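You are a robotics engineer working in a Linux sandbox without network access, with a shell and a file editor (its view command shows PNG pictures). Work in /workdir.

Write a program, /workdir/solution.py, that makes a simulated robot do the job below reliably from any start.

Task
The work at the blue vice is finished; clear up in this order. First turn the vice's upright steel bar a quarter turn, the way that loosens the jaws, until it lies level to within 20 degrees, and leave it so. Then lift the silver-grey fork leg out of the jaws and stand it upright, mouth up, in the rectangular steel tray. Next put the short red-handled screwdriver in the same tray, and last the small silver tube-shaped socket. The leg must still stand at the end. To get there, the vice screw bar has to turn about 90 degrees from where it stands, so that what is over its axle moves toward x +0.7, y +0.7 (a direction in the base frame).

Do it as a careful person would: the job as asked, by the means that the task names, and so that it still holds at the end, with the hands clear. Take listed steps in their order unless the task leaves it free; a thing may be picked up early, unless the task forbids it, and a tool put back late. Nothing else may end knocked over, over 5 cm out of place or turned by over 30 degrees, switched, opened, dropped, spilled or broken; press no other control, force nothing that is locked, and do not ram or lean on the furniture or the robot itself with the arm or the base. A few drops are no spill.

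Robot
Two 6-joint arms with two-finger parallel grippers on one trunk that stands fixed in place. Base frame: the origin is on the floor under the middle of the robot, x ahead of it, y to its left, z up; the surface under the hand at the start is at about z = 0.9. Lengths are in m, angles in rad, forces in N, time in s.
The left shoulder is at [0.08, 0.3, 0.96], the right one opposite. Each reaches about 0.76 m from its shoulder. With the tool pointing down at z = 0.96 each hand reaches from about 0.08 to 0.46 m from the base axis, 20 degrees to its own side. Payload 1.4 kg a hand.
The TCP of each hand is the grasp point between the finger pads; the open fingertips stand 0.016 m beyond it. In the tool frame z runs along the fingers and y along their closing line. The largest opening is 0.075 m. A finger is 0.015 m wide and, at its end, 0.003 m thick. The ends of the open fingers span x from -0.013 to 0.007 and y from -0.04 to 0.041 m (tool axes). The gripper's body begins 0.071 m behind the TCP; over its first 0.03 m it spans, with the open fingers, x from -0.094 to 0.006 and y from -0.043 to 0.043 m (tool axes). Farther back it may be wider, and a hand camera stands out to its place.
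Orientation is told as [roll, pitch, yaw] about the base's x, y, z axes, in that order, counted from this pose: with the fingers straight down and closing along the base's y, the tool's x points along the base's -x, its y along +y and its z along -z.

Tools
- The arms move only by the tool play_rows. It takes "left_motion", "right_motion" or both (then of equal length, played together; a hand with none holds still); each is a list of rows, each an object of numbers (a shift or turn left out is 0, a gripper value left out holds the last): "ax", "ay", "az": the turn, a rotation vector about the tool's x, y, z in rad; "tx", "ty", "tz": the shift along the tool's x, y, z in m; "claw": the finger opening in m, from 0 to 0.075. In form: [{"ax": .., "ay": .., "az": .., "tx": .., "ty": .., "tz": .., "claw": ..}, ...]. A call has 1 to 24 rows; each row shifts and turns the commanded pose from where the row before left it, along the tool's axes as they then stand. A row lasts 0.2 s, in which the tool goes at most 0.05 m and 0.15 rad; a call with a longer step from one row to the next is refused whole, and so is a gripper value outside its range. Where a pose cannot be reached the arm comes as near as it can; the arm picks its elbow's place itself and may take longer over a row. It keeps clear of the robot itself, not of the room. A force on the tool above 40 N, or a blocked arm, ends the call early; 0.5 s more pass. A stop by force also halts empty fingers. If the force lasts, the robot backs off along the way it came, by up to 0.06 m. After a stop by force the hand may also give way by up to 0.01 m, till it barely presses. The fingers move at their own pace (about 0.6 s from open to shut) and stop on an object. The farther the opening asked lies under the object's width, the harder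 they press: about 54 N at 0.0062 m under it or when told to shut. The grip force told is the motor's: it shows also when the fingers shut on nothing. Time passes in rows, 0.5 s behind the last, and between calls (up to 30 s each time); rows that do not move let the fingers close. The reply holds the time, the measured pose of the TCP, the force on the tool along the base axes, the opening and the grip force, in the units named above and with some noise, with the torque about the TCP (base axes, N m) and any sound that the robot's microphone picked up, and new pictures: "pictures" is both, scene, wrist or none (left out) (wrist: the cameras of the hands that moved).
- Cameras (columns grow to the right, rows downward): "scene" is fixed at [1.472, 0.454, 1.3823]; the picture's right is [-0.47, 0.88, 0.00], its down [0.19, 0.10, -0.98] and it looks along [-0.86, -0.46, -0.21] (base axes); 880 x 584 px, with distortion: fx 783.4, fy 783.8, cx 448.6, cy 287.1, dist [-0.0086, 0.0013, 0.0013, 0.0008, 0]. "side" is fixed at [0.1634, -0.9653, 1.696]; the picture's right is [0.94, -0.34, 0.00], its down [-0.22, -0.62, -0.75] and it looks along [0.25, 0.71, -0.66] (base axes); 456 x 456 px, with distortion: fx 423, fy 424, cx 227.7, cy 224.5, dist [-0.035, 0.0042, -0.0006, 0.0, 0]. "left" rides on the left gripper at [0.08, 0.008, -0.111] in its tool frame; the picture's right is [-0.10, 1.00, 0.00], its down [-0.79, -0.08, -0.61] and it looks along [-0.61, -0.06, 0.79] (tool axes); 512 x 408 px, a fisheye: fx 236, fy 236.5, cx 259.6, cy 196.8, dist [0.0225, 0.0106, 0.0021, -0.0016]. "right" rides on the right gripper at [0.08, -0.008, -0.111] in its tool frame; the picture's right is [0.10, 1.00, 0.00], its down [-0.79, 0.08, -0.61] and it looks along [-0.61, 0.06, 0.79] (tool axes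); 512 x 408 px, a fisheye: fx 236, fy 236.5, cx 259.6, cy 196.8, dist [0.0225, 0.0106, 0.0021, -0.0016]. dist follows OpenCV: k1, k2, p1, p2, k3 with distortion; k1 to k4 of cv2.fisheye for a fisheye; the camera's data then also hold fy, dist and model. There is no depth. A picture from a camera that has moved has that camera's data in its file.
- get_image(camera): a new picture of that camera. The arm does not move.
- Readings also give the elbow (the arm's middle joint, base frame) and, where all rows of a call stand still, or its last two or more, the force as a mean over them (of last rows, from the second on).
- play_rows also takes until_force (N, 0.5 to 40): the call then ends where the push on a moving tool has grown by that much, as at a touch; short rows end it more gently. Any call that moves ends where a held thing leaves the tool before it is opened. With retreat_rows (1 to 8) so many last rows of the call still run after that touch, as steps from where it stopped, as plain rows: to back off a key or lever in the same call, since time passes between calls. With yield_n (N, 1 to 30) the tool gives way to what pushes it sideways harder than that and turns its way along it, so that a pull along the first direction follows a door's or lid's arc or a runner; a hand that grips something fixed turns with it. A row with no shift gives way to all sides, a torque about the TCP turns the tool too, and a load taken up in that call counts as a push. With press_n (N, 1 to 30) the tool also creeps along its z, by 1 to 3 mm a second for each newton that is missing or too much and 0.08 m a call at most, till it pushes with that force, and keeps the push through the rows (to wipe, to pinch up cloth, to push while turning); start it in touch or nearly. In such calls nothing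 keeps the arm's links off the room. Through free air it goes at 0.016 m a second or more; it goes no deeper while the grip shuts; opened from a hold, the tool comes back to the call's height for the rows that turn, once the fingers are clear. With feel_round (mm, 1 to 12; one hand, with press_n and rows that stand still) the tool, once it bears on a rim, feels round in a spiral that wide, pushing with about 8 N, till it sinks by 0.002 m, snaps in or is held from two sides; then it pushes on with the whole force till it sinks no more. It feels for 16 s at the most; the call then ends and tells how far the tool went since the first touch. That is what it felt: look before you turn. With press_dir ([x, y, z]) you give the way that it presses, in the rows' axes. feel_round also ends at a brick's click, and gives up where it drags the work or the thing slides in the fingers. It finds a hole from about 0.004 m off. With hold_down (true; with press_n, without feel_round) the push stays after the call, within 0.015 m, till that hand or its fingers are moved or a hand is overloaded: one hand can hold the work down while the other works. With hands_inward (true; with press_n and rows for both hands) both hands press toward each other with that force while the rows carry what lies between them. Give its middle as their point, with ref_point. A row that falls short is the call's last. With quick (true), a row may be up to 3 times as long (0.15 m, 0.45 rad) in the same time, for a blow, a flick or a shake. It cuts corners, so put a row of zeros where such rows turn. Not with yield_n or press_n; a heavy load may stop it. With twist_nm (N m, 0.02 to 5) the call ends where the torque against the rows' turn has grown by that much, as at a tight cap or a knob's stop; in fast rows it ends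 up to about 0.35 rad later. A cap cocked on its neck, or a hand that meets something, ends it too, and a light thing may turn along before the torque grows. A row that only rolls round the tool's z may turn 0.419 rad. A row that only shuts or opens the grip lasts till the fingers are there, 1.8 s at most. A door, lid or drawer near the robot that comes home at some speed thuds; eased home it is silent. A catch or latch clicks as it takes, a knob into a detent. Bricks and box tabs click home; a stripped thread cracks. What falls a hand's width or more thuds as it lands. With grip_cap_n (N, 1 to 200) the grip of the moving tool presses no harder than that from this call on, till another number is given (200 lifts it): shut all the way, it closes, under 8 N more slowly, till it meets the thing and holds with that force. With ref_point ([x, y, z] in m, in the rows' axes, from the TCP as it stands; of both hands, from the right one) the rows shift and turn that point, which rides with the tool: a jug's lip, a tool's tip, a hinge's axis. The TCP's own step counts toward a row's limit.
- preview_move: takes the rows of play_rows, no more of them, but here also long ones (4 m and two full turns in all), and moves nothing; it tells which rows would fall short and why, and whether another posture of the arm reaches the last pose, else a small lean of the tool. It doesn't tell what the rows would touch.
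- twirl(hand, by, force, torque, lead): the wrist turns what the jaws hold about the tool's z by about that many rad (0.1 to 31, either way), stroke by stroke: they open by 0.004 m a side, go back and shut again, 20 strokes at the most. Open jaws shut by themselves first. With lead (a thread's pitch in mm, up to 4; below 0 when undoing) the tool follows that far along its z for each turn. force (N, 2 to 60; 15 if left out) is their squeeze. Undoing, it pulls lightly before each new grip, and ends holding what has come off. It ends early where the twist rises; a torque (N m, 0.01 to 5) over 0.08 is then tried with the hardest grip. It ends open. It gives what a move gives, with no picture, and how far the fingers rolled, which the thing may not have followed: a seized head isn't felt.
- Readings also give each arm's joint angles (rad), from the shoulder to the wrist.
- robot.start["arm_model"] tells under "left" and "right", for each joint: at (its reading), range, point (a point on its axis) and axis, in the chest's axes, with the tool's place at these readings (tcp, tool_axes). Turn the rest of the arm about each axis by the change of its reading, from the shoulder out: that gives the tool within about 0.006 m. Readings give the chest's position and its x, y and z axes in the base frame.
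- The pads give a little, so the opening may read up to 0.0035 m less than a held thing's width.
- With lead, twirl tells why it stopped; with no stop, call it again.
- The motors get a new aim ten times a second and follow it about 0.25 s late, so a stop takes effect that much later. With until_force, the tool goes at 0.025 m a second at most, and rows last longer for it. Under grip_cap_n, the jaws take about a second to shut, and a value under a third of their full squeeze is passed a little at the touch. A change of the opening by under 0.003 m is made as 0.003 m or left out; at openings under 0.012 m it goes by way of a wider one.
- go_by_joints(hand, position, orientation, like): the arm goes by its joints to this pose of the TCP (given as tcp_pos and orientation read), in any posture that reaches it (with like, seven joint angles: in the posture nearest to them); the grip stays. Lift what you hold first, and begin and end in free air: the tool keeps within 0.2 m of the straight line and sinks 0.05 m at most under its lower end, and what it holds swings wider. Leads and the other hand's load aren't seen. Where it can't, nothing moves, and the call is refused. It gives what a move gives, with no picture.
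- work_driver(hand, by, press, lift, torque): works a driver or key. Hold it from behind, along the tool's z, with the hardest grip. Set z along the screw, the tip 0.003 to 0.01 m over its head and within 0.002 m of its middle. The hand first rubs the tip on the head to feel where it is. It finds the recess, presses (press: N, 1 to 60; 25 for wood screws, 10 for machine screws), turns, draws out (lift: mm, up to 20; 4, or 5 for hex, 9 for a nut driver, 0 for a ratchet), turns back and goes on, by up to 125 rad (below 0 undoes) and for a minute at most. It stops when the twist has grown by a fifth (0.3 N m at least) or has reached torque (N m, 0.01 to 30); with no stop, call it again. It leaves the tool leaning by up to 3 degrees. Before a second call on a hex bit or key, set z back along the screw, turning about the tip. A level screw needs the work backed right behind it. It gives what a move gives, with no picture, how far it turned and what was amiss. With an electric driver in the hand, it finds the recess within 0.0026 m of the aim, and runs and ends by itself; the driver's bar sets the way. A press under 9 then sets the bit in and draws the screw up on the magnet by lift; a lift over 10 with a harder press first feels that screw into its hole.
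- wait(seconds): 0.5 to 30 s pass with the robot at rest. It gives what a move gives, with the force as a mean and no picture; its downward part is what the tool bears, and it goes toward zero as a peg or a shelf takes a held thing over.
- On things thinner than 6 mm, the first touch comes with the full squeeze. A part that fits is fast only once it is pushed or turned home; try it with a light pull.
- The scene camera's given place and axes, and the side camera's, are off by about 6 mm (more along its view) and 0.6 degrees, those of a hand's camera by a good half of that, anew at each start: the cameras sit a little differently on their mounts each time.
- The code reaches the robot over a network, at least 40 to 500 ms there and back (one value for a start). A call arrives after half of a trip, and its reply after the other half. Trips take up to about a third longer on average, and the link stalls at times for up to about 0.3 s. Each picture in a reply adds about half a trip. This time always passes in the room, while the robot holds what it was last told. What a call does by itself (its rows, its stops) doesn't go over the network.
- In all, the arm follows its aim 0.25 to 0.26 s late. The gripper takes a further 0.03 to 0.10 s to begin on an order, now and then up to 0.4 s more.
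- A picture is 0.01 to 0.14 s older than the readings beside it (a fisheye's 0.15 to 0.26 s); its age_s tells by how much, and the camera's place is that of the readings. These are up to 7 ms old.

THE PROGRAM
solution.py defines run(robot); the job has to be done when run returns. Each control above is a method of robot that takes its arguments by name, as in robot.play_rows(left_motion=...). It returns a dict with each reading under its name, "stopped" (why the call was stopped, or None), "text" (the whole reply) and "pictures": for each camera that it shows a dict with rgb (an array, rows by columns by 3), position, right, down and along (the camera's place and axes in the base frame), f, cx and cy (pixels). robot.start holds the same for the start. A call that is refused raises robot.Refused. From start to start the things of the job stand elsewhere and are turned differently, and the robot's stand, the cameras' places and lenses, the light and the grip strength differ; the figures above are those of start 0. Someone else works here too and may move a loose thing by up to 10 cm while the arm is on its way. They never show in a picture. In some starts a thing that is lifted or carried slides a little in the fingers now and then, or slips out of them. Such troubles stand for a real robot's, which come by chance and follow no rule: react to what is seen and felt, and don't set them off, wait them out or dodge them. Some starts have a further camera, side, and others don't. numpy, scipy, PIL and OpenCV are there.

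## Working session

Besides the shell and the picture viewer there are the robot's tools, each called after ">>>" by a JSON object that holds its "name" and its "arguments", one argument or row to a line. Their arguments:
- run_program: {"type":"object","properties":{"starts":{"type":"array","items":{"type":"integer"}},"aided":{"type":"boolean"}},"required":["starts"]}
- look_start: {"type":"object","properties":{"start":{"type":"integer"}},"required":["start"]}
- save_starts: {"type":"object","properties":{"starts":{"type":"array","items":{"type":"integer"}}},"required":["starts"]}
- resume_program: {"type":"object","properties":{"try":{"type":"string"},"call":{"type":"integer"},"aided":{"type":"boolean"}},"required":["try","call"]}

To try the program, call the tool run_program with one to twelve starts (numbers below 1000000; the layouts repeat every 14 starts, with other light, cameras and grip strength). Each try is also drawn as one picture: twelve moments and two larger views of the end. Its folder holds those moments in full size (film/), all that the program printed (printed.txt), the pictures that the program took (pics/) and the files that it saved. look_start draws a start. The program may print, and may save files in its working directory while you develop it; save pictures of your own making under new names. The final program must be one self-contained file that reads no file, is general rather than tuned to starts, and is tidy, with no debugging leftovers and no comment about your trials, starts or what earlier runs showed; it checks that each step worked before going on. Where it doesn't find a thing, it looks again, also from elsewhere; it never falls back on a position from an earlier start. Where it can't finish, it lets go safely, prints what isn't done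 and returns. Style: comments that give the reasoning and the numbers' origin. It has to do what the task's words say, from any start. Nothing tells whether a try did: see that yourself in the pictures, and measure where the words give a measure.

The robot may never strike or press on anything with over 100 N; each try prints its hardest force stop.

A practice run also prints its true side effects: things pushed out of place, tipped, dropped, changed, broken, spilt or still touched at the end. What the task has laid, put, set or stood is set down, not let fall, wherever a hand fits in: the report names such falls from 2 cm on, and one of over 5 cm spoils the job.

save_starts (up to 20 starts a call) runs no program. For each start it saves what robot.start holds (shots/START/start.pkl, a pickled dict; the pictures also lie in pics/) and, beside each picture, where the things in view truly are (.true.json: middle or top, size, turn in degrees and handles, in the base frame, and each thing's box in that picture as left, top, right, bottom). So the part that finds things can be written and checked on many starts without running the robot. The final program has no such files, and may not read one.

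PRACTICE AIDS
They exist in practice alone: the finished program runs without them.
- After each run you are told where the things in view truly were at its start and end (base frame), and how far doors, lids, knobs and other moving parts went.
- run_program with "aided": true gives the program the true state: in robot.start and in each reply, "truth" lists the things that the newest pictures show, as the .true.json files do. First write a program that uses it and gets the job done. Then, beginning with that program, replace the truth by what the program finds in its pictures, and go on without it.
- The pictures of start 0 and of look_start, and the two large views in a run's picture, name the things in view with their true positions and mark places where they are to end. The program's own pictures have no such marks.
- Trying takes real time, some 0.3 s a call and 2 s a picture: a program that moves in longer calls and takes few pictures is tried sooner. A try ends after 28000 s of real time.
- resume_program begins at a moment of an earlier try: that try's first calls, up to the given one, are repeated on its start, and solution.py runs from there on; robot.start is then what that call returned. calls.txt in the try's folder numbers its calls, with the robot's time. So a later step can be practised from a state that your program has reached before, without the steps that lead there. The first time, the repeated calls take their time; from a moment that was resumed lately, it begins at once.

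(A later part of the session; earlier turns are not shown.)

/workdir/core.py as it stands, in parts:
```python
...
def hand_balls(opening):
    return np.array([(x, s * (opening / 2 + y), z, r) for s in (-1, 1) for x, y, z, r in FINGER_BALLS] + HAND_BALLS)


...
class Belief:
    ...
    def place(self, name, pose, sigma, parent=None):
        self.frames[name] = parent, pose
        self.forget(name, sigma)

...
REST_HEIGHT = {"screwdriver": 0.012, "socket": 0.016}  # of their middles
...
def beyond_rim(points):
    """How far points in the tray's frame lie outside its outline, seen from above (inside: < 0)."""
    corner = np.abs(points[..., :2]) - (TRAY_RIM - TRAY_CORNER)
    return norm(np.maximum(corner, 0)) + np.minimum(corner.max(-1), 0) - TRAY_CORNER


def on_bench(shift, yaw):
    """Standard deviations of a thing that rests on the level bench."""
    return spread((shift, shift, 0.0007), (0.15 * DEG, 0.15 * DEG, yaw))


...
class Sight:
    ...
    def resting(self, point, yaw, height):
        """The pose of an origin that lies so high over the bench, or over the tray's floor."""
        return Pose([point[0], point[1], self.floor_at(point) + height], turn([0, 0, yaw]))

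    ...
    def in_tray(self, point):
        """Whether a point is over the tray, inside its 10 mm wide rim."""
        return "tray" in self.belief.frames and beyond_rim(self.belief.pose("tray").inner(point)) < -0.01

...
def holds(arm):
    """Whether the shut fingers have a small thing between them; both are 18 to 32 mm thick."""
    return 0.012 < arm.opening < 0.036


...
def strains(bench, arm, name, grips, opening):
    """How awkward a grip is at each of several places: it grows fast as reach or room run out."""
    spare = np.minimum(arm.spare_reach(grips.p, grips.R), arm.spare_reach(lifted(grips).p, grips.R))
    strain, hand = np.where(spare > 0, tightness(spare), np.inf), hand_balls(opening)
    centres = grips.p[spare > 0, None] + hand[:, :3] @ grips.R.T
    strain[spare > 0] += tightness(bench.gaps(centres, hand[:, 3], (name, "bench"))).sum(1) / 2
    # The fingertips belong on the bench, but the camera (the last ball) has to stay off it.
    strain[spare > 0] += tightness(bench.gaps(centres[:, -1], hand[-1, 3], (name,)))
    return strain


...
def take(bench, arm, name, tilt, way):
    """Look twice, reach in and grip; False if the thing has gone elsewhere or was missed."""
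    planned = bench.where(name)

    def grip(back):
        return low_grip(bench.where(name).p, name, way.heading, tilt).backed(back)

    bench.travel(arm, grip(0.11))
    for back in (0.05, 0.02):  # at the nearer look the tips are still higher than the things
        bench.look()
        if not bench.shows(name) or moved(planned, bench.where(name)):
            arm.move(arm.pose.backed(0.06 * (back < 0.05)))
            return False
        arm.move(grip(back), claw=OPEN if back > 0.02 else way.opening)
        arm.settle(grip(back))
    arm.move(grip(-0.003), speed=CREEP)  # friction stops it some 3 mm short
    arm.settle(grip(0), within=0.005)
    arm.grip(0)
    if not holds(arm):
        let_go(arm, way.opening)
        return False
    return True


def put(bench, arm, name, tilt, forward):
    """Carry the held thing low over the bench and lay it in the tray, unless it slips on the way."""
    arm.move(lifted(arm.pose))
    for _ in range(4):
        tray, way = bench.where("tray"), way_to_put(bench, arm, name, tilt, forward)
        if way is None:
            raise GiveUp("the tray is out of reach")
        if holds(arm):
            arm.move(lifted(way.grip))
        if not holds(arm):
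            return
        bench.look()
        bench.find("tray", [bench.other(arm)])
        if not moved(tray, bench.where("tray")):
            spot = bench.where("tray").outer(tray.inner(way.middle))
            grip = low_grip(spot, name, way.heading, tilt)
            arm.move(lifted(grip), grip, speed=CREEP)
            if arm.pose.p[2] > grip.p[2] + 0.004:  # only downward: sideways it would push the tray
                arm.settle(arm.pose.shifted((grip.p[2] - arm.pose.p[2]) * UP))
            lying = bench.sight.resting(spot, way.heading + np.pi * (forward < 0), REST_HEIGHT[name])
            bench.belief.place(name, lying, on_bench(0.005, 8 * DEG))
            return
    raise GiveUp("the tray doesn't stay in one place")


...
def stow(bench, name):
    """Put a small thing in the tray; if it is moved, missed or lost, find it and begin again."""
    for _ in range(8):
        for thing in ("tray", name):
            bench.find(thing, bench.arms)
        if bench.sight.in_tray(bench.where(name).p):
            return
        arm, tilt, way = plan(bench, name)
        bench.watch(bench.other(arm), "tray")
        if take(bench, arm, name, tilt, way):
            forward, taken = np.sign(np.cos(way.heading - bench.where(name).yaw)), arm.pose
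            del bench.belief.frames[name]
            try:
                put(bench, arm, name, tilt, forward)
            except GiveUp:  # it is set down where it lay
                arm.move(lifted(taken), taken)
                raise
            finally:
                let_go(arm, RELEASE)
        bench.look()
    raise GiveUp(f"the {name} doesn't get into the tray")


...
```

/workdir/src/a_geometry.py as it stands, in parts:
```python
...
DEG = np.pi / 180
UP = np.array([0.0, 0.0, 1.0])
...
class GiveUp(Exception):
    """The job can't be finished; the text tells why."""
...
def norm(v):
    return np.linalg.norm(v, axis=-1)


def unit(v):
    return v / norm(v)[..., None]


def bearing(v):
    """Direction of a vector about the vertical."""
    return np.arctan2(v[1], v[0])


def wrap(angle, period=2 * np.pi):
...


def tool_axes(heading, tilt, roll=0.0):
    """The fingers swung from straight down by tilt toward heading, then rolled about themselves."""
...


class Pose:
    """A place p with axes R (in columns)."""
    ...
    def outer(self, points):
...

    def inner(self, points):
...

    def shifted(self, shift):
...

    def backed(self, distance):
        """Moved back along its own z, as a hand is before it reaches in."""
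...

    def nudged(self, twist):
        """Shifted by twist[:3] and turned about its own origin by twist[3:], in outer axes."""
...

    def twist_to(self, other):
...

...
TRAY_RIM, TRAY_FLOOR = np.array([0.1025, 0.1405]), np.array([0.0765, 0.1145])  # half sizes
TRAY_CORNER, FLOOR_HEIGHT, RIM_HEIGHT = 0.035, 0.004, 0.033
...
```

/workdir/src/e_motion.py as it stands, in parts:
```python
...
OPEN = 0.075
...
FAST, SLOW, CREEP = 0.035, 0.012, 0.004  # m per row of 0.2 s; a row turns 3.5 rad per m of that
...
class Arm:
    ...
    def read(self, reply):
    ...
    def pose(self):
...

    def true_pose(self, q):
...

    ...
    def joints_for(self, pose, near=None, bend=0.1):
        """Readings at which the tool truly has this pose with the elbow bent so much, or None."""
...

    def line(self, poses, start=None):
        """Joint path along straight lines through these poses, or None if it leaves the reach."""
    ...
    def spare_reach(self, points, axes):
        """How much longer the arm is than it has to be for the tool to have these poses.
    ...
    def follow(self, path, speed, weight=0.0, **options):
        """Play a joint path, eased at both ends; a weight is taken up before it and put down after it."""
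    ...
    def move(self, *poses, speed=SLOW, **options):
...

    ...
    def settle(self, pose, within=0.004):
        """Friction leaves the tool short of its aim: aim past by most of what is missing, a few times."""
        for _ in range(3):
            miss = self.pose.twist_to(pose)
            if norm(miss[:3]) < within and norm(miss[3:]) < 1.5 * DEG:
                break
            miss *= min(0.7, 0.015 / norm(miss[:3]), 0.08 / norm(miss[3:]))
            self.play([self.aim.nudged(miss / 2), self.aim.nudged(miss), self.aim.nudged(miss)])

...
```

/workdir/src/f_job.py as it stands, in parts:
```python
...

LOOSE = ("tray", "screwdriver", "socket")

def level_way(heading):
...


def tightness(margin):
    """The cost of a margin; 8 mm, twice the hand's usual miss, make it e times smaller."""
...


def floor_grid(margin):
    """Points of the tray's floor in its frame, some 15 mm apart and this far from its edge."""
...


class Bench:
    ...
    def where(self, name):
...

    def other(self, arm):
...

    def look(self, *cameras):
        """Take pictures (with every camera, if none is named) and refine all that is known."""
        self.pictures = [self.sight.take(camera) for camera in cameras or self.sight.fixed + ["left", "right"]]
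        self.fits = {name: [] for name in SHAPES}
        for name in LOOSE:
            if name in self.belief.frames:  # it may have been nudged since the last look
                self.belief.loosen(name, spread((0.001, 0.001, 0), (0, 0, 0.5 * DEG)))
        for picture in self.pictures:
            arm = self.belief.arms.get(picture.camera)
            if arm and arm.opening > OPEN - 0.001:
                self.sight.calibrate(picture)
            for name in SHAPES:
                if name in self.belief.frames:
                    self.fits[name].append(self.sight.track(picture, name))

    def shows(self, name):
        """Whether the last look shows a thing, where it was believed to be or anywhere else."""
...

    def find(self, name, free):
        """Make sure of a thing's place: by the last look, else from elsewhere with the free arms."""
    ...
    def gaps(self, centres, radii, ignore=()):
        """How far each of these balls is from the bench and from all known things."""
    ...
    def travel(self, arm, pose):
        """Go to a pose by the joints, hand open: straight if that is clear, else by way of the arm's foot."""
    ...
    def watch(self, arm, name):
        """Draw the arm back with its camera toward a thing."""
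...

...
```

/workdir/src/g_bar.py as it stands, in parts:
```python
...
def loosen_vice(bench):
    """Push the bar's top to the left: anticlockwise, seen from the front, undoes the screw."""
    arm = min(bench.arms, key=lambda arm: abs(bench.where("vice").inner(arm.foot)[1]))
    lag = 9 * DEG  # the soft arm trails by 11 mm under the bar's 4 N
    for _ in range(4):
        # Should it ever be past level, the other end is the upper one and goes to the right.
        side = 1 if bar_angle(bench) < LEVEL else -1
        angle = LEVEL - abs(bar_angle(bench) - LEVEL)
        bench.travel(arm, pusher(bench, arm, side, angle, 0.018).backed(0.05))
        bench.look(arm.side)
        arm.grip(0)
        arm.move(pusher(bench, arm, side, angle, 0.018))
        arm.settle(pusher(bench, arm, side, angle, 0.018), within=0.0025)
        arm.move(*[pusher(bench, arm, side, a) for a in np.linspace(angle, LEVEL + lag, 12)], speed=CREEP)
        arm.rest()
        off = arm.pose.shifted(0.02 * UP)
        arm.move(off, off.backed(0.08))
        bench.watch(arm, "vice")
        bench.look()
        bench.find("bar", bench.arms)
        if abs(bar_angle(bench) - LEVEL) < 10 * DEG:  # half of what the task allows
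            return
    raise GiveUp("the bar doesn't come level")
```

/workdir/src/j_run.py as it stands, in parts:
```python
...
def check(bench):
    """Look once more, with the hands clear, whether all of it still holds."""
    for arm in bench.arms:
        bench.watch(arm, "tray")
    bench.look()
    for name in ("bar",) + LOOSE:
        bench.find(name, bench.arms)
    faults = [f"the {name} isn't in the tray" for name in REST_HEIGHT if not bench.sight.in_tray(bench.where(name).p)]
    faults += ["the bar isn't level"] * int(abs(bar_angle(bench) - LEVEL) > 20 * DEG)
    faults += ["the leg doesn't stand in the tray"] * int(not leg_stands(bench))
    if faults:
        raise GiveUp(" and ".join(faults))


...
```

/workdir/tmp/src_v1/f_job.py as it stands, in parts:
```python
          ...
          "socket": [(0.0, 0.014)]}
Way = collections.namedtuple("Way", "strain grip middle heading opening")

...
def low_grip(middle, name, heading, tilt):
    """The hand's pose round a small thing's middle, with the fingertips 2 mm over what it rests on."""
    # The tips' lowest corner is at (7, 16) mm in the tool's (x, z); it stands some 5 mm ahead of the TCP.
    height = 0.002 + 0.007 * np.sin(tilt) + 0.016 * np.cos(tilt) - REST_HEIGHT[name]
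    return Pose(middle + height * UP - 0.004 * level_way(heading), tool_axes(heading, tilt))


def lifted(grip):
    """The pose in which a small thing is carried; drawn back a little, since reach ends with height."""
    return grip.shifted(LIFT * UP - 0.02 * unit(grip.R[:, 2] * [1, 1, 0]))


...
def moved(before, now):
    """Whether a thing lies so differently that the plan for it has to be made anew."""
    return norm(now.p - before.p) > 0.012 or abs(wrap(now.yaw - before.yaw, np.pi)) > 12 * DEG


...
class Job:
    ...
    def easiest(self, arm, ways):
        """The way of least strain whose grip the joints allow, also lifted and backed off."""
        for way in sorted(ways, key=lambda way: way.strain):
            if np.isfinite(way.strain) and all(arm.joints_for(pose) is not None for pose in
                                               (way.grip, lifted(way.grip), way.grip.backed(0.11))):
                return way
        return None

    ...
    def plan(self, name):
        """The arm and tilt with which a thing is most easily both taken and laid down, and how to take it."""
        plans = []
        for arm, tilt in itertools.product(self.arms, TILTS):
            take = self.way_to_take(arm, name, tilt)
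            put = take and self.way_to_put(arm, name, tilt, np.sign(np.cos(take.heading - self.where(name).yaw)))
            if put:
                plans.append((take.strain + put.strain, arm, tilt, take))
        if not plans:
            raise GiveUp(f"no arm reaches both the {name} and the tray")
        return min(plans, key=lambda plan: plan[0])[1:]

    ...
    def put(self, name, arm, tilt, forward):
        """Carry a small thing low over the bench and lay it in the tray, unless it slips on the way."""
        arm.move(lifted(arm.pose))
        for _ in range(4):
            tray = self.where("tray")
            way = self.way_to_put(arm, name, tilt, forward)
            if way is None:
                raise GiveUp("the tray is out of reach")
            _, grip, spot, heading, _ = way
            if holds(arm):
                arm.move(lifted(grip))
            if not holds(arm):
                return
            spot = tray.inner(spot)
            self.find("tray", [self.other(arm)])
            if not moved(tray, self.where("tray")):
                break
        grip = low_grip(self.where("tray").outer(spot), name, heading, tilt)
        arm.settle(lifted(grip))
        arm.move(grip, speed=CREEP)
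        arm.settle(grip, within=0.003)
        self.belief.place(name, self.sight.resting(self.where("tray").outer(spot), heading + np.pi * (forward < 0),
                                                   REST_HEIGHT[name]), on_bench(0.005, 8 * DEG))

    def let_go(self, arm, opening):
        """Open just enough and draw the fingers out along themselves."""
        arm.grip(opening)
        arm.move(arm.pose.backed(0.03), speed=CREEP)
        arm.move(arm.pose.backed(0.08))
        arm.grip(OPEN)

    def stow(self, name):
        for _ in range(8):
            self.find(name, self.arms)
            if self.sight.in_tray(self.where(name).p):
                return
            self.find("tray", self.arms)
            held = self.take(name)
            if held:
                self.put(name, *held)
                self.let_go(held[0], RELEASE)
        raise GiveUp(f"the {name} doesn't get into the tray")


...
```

```bash
cd /workdir && python - <<'EOF'
import re
def sub(path, old, new, n=1):
    s=open(path).read(); assert s.count(old)>=1,(path,old); open(path,'w').write(s.replace(old,new) if n==0 else s.replace(old,new,n))
sub('src/e_motion.py',"miss *= min(0.7, 0.015 / norm(miss[:3]), 0.08 / norm(miss[3:]))","miss /= max(1 / 0.7, norm(miss[:3]) / 0.015, norm(miss[3:]) / 0.08)")
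sub('src/f_job.py','''    def look(self, *cameras):''','''    def lose(self, name):
        """Forget where a thing was, so that it is searched for without bias."""
        self.belief.frames.pop(name, None)

    def look(self, *cameras):''')
sub('src/g_bar.py','''        arm.move(off, off.backed(0.08))
''','''        arm.move(off, off.backed(0.08))
        bench.lose("bar")
''')
sub('src/j_run.py','''        bench.watch(arm, "tray")
    bench.look()
''','''        bench.watch(arm, "tray")
    bench.lose("bar")
    bench.look()
''')
EOF
cat > src/i_small.py <<'EOF'


# ----------------------------------------------------------------------------- the small things

TILTS = np.arange(25, 51, 5) * DEG  # tilt gives reach; beyond 50 degrees the camera meets the bench
HEADINGS = np.arange(-90, 91, 7.5) * DEG  # counted from the way out from the arm's foot
WRIST_STRAIN = 0.1  # per square rad of that; it keeps the wrist straight where nothing else decides
LIFT = RIM_HEIGHT + 0.02  # they travel low, so that a slip does no harm; the hand sags by 10 mm
RELEASE = 0.042  # the opening that lets them go
# Balls that cover each of them: place along its x, and radius.
BODIES = {"screwdriver": [(-0.017, 0.012), (0, 0.012), (0.02, 0.011), (0.045, 0.003), (0.062, 0.003), (0.08, 0.003)],
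          "socket": [(0, 0.014)]}
Way = collections.namedtuple("Way", "strain grip middle heading opening")
Load = collections.namedtuple("Load", "name tilt forward")  # forward: 1 if its x points away from the hand, or -1


def low_grip(middle, name, heading, tilt):
    """The hand's pose round a small thing's middle, with the fingertips 2 mm over what it rests on."""
    # The tips' lowest corner is at (7, 16) mm in the tool's (x, z); it stands some 4 mm ahead of the TCP.
    height = 0.002 + 0.007 * np.sin(tilt) + 0.016 * np.cos(tilt) - REST_HEIGHT[name]
    return Pose(middle + height * UP - 0.004 * level_way(heading), tool_axes(heading, tilt))


def facing(grip):
    return unit(grip.R[:, 2] * [1, 1, 0])


def lifted(grip):
    """The pose in which a small thing is carried; drawn back a little, since reach ends with height."""
    return grip.shifted(LIFT * UP - 0.022 * facing(grip))


def load_of(bench, name, heading, tilt):
    return Load(name, tilt, np.sign(np.cos(heading - bench.where(name).yaw)))


def body(load, grips):
    """Centres and radii of the balls that cover a thing in the shut fingers."""
    along, radii = np.transpose(BODIES[load.name])
    return grips.p[..., None, :] + (0.004 + load.forward * along[:, None]) * facing(grips), radii


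def off_rim(bench, load, grips):
    """How far a gripped thing keeps outside the tray's overhanging rim as it is lifted."""
    (low, radii), (high, _) = body(load, grips), body(load, lifted(grips))
    return np.min([beyond_rim(bench.where("tray").inner(centres)) - radii for centres in (low, high)], axis=(0, -1))


def holds(arm):
    """Whether the shut fingers have a small thing between them; both are 18 to 32 mm thick."""
    return 0.012 < arm.opening < 0.036


def moved(before, now):
    """Whether a thing lies so differently that the plan for it has to be made anew."""
    return norm(now.p - before.p) > 0.012 or abs(wrap(now.yaw - before.yaw, np.pi)) > 12 * DEG


def strains(bench, arm, load, grips, opening):
    """How awkward a grip is at each of several places: it grows fast as reach or room run out."""
    spare = np.minimum(arm.spare_reach(grips.p, grips.R), arm.spare_reach(lifted(grips).p, grips.R))
    strain, hand = np.where(spare > 0, tightness(spare), np.inf), hand_balls(opening)
    grips = Pose(grips.p[spare > 0], grips.R)
    centres = grips.p[:, None] + hand[:, :3] @ grips.R.T
    strain[spare > 0] += (
        tightness(bench.gaps(centres, hand[:, 3], (load.name, "bench"))).sum(1) / 2
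        + tightness(bench.gaps(*body(load, grips), (load.name, "bench", "tray")).min(1))
        # The fingertips belong on the bench, but the camera (the last ball) has to stay off it.
        + tightness(bench.gaps(centres[:, -1], hand[-1, 3], (load.name,))))
    return strain


def easiest(arm, ways):
    """The way of least strain whose grip the joints allow, also lifted and backed off."""
    for way in sorted(ways, key=lambda way: way.strain):
        poses = way.grip, lifted(way.grip), way.grip.backed(0.11)
        if np.isfinite(way.strain) and all(arm.joints_for(pose) is not None for pose in poses):
            return way
    return None


def way_to_take(bench, arm, name, tilt):
    thing, ways = bench.where(name), []
    for offset in HEADINGS:
        heading = bearing(thing.p - arm.foot) + offset
        load, grip = load_of(bench, name, heading, tilt), low_grip(thing.p, name, heading, tilt)
        # The closing fingers turn the screwdriver into line, if it lies under 45 degrees askew.
        skew = abs(wrap(heading - thing.yaw, np.pi)) * (name == "screwdriver")
        if skew < 45 * DEG:
            # Both things are 24 mm thick, a tilted finger is 25 mm long there, and 12 mm a side are spare.
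            opening = min(0.024 / np.cos(skew) + 0.025 * np.tan(skew) + 0.024, OPEN)
            strain = (strains(bench, arm, load, Pose([grip.p], grip.R), opening)[0]
                      + tightness(0.06 * (48 * DEG - skew)) + WRIST_STRAIN * offset ** 2
                      + tightness(off_rim(bench, load, grip) + 0.008))  # a little way under the rim is no touch
            ways.append(Way(strain, grip, thing.p, heading, opening))
    return easiest(arm, ways)


def way_to_put(bench, arm, load):
    tray, ways = bench.where("tray"), []
    spots = tray.outer(floor_grid(0.015) + REST_HEIGHT[load.name] * UP)
    for offset in HEADINGS:
        heading = bearing(tray.p - arm.foot) + offset
        grips = low_grip(spots, load.name, heading, load.tilt)
        centres, radii = body(load, grips)
        # At the height of their middles the sloping wall stands 5 mm outside the floor's edge.
        room = ((TRAY_FLOOR + 0.005 - np.abs(tray.inner(centres)[..., :2])).min(-1) - radii).min(1)
        strain = strains(bench, arm, load, grips, RELEASE) + tightness(room) + WRIST_STRAIN * offset ** 2
        best = strain.argmin()
        ways.append(Way(strain[best], Pose(grips.p[best], grips.R), spots[best], heading, RELEASE))
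    return easiest(arm, ways)


def plan(bench, name):
    """The arm and tilt with which a thing is most easily both taken and laid down, and how to take it."""
    plans = []
    for arm, tilt in itertools.product(bench.arms, TILTS):
        way = way_to_take(bench, arm, name, tilt)
        then = way and way_to_put(bench, arm, load_of(bench, name, way.heading, tilt))
        if then:
            plans.append((way.strain + then.strain, arm, tilt, way))
    if not plans:
        raise GiveUp(f"no arm reaches both the {name} and the tray")
    return min(plans, key=lambda entry: entry[0])[1:]


def take(bench, arm, name, tilt, way):
    """Look twice, reach in and grip; False if the thing has gone elsewhere or was missed."""
    planned = bench.where(name)

    def grip(back):
        return low_grip(bench.where(name).p, name, way.heading, tilt).backed(back)

    bench.travel(arm, grip(0.11))
    for back in (0.05, 0.02):  # at the nearer look the tips are still higher than the things
        bench.look()
        if not bench.shows(name) or moved(planned, bench.where(name)):
            arm.move(arm.pose.backed(0.06 * (back < 0.05)))
            return False
        arm.move(grip(back), claw=OPEN if back > 0.02 else way.opening)
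        arm.settle(grip(back))
    arm.move(grip(-0.003), speed=CREEP)  # friction stops it some 3 mm short
    arm.settle(grip(0), within=0.005)
    arm.grip(0)
    if not holds(arm):
        let_go(arm, way.opening)
        return False
    return True


def lift(bench, arm, load):
    """Lift the gripped thing; first slide it out from under the tray's rim, if it lies so near."""
    shifts = np.array([far * level_way(heading) for far in np.arange(0, 0.1, 0.01)
                       for heading in np.arange(12) * 30 * DEG])
    for margin in (0.008, 0.03):
        start, ends = arm.pose, arm.pose.shifted(shifts)
        free = ((off_rim(bench, load, ends) > margin)
                & (off_rim(bench, load, start.shifted(shifts / 2)) > min(off_rim(bench, load, start), margin) - 0.003))
        cost = np.where(free, norm(shifts) + 0.01 * strains(bench, arm, load, ends, arm.opening), np.inf)
        if not free[0] and np.isfinite(cost.min()):
            start = start.shifted(shifts[cost.argmin()] + 0.004 * UP)
            arm.move(start, speed=CREEP)
            arm.settle(start, within=0.006)
        arm.move(lifted(start))
        if arm.pose.p[2] > lifted(start).p[2] - 0.023:  # friction and sag make up 16 mm at the most
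            return
        arm.move(start)
    raise GiveUp(f"the {load.name} is caught under something")


def carry(bench, arm, load, goal):
    """Carry the thing level to a pose: straight, or bowed toward the arm's foot to pass leg and vice."""
    half, routes = arm.pose.nudged(arm.pose.twist_to(goal) / 2), []
    for bow in (0.0, 0.04, 0.08):
        path = arm.line([half.shifted(bow * unit((arm.foot - half.p) * [1, 1, 0])), goal])
        if path:
            gap = min(bench.gaps(*balls, ("bench",) + LOOSE).min()
                      for q in path for balls in (arm.balls(q), body(load, arm.true_pose(q))))
            routes.append((min(gap, 0.015) - 0.05 * bow, path))
    arm.follow(max(routes, key=lambda route: route[0], default=(0, None))[1], SLOW)


def put(bench, arm, load):
    """Carry the held thing low over the bench and lay it in the tray, unless it slips on the way."""
    for _ in range(4):
        tray, way = bench.where("tray"), way_to_put(bench, arm, load)
        if way is None:
            raise GiveUp("the tray is out of reach")
        if holds(arm):
            carry(bench, arm, load, lifted(way.grip))
        if not holds(arm):
            return
        bench.look()
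        bench.find("tray", [bench.other(arm)])
        if not moved(tray, bench.where("tray")):
            spot = bench.where("tray").outer(tray.inner(way.middle))
            grip = low_grip(spot, load.name, way.heading, load.tilt)
            arm.move(lifted(grip), grip, speed=CREEP)
            if arm.pose.p[2] > grip.p[2] + 0.004:  # only downward: sideways it would push the tray
                arm.settle(arm.pose.shifted((grip.p[2] - arm.pose.p[2]) * UP))
            lying = bench.sight.resting(spot, way.heading + np.pi * (load.forward < 0), REST_HEIGHT[load.name])
            bench.belief.place(load.name, lying, on_bench(0.005, 8 * DEG))
            return
    raise GiveUp("the tray doesn't stay in one place")


def let_go(arm, opening):
    """Open just enough and draw the fingers out along themselves."""
    arm.grip(opening)
    arm.move(arm.pose.backed(0.03), speed=CREEP)
    arm.move(arm.pose.backed(0.08))
    arm.grip(OPEN)


def stow(bench, name):
    """Put a small thing in the tray; if it is moved, missed or lost, find it and begin again."""
    for _ in range(8):
        for thing in ("tray", name):
            bench.find(thing, bench.arms)
        if bench.sight.in_tray(bench.where(name).p):
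            return
        arm, tilt, way = plan(bench, name)
        bench.watch(bench.other(arm), "tray")
        if take(bench, arm, name, tilt, way):
            load, taken = load_of(bench, name, way.heading, tilt), arm.pose
            bench.lose(name)
            try:
                lift(bench, arm, load)
                put(bench, arm, load)
            except GiveUp:  # it is set down where it lay
                arm.move(*[lifted(taken)] * int(arm.pose.p[2] > taken.p[2] + 0.02), taken)
                raise
            finally:
                let_go(arm, RELEASE)
        bench.look()
    raise GiveUp(f"the {name} doesn't get into the tray")
EOF
./build.sh && time python t14.py 0 0 1 && python t14.py 1 0.1 2
```

```text
0 ok 49 19
1 ok 51 19
2 ok 51 20
3 ok 51 17
4 ok 51 19
5 ok 52 18
6 ok 52 18
7 ok 52 19
8 ok 51 18
9 ok 52 18
10 ok 51 17
11 ok 52 17
12 ok 51 18
13 ok 52 19
12 tray->[ 0.78  -0.001] leg neither arm reaches both the leg and the tray [1256]
real	0m33.968s
user	0m33.699s
sys	0m0.288s
```

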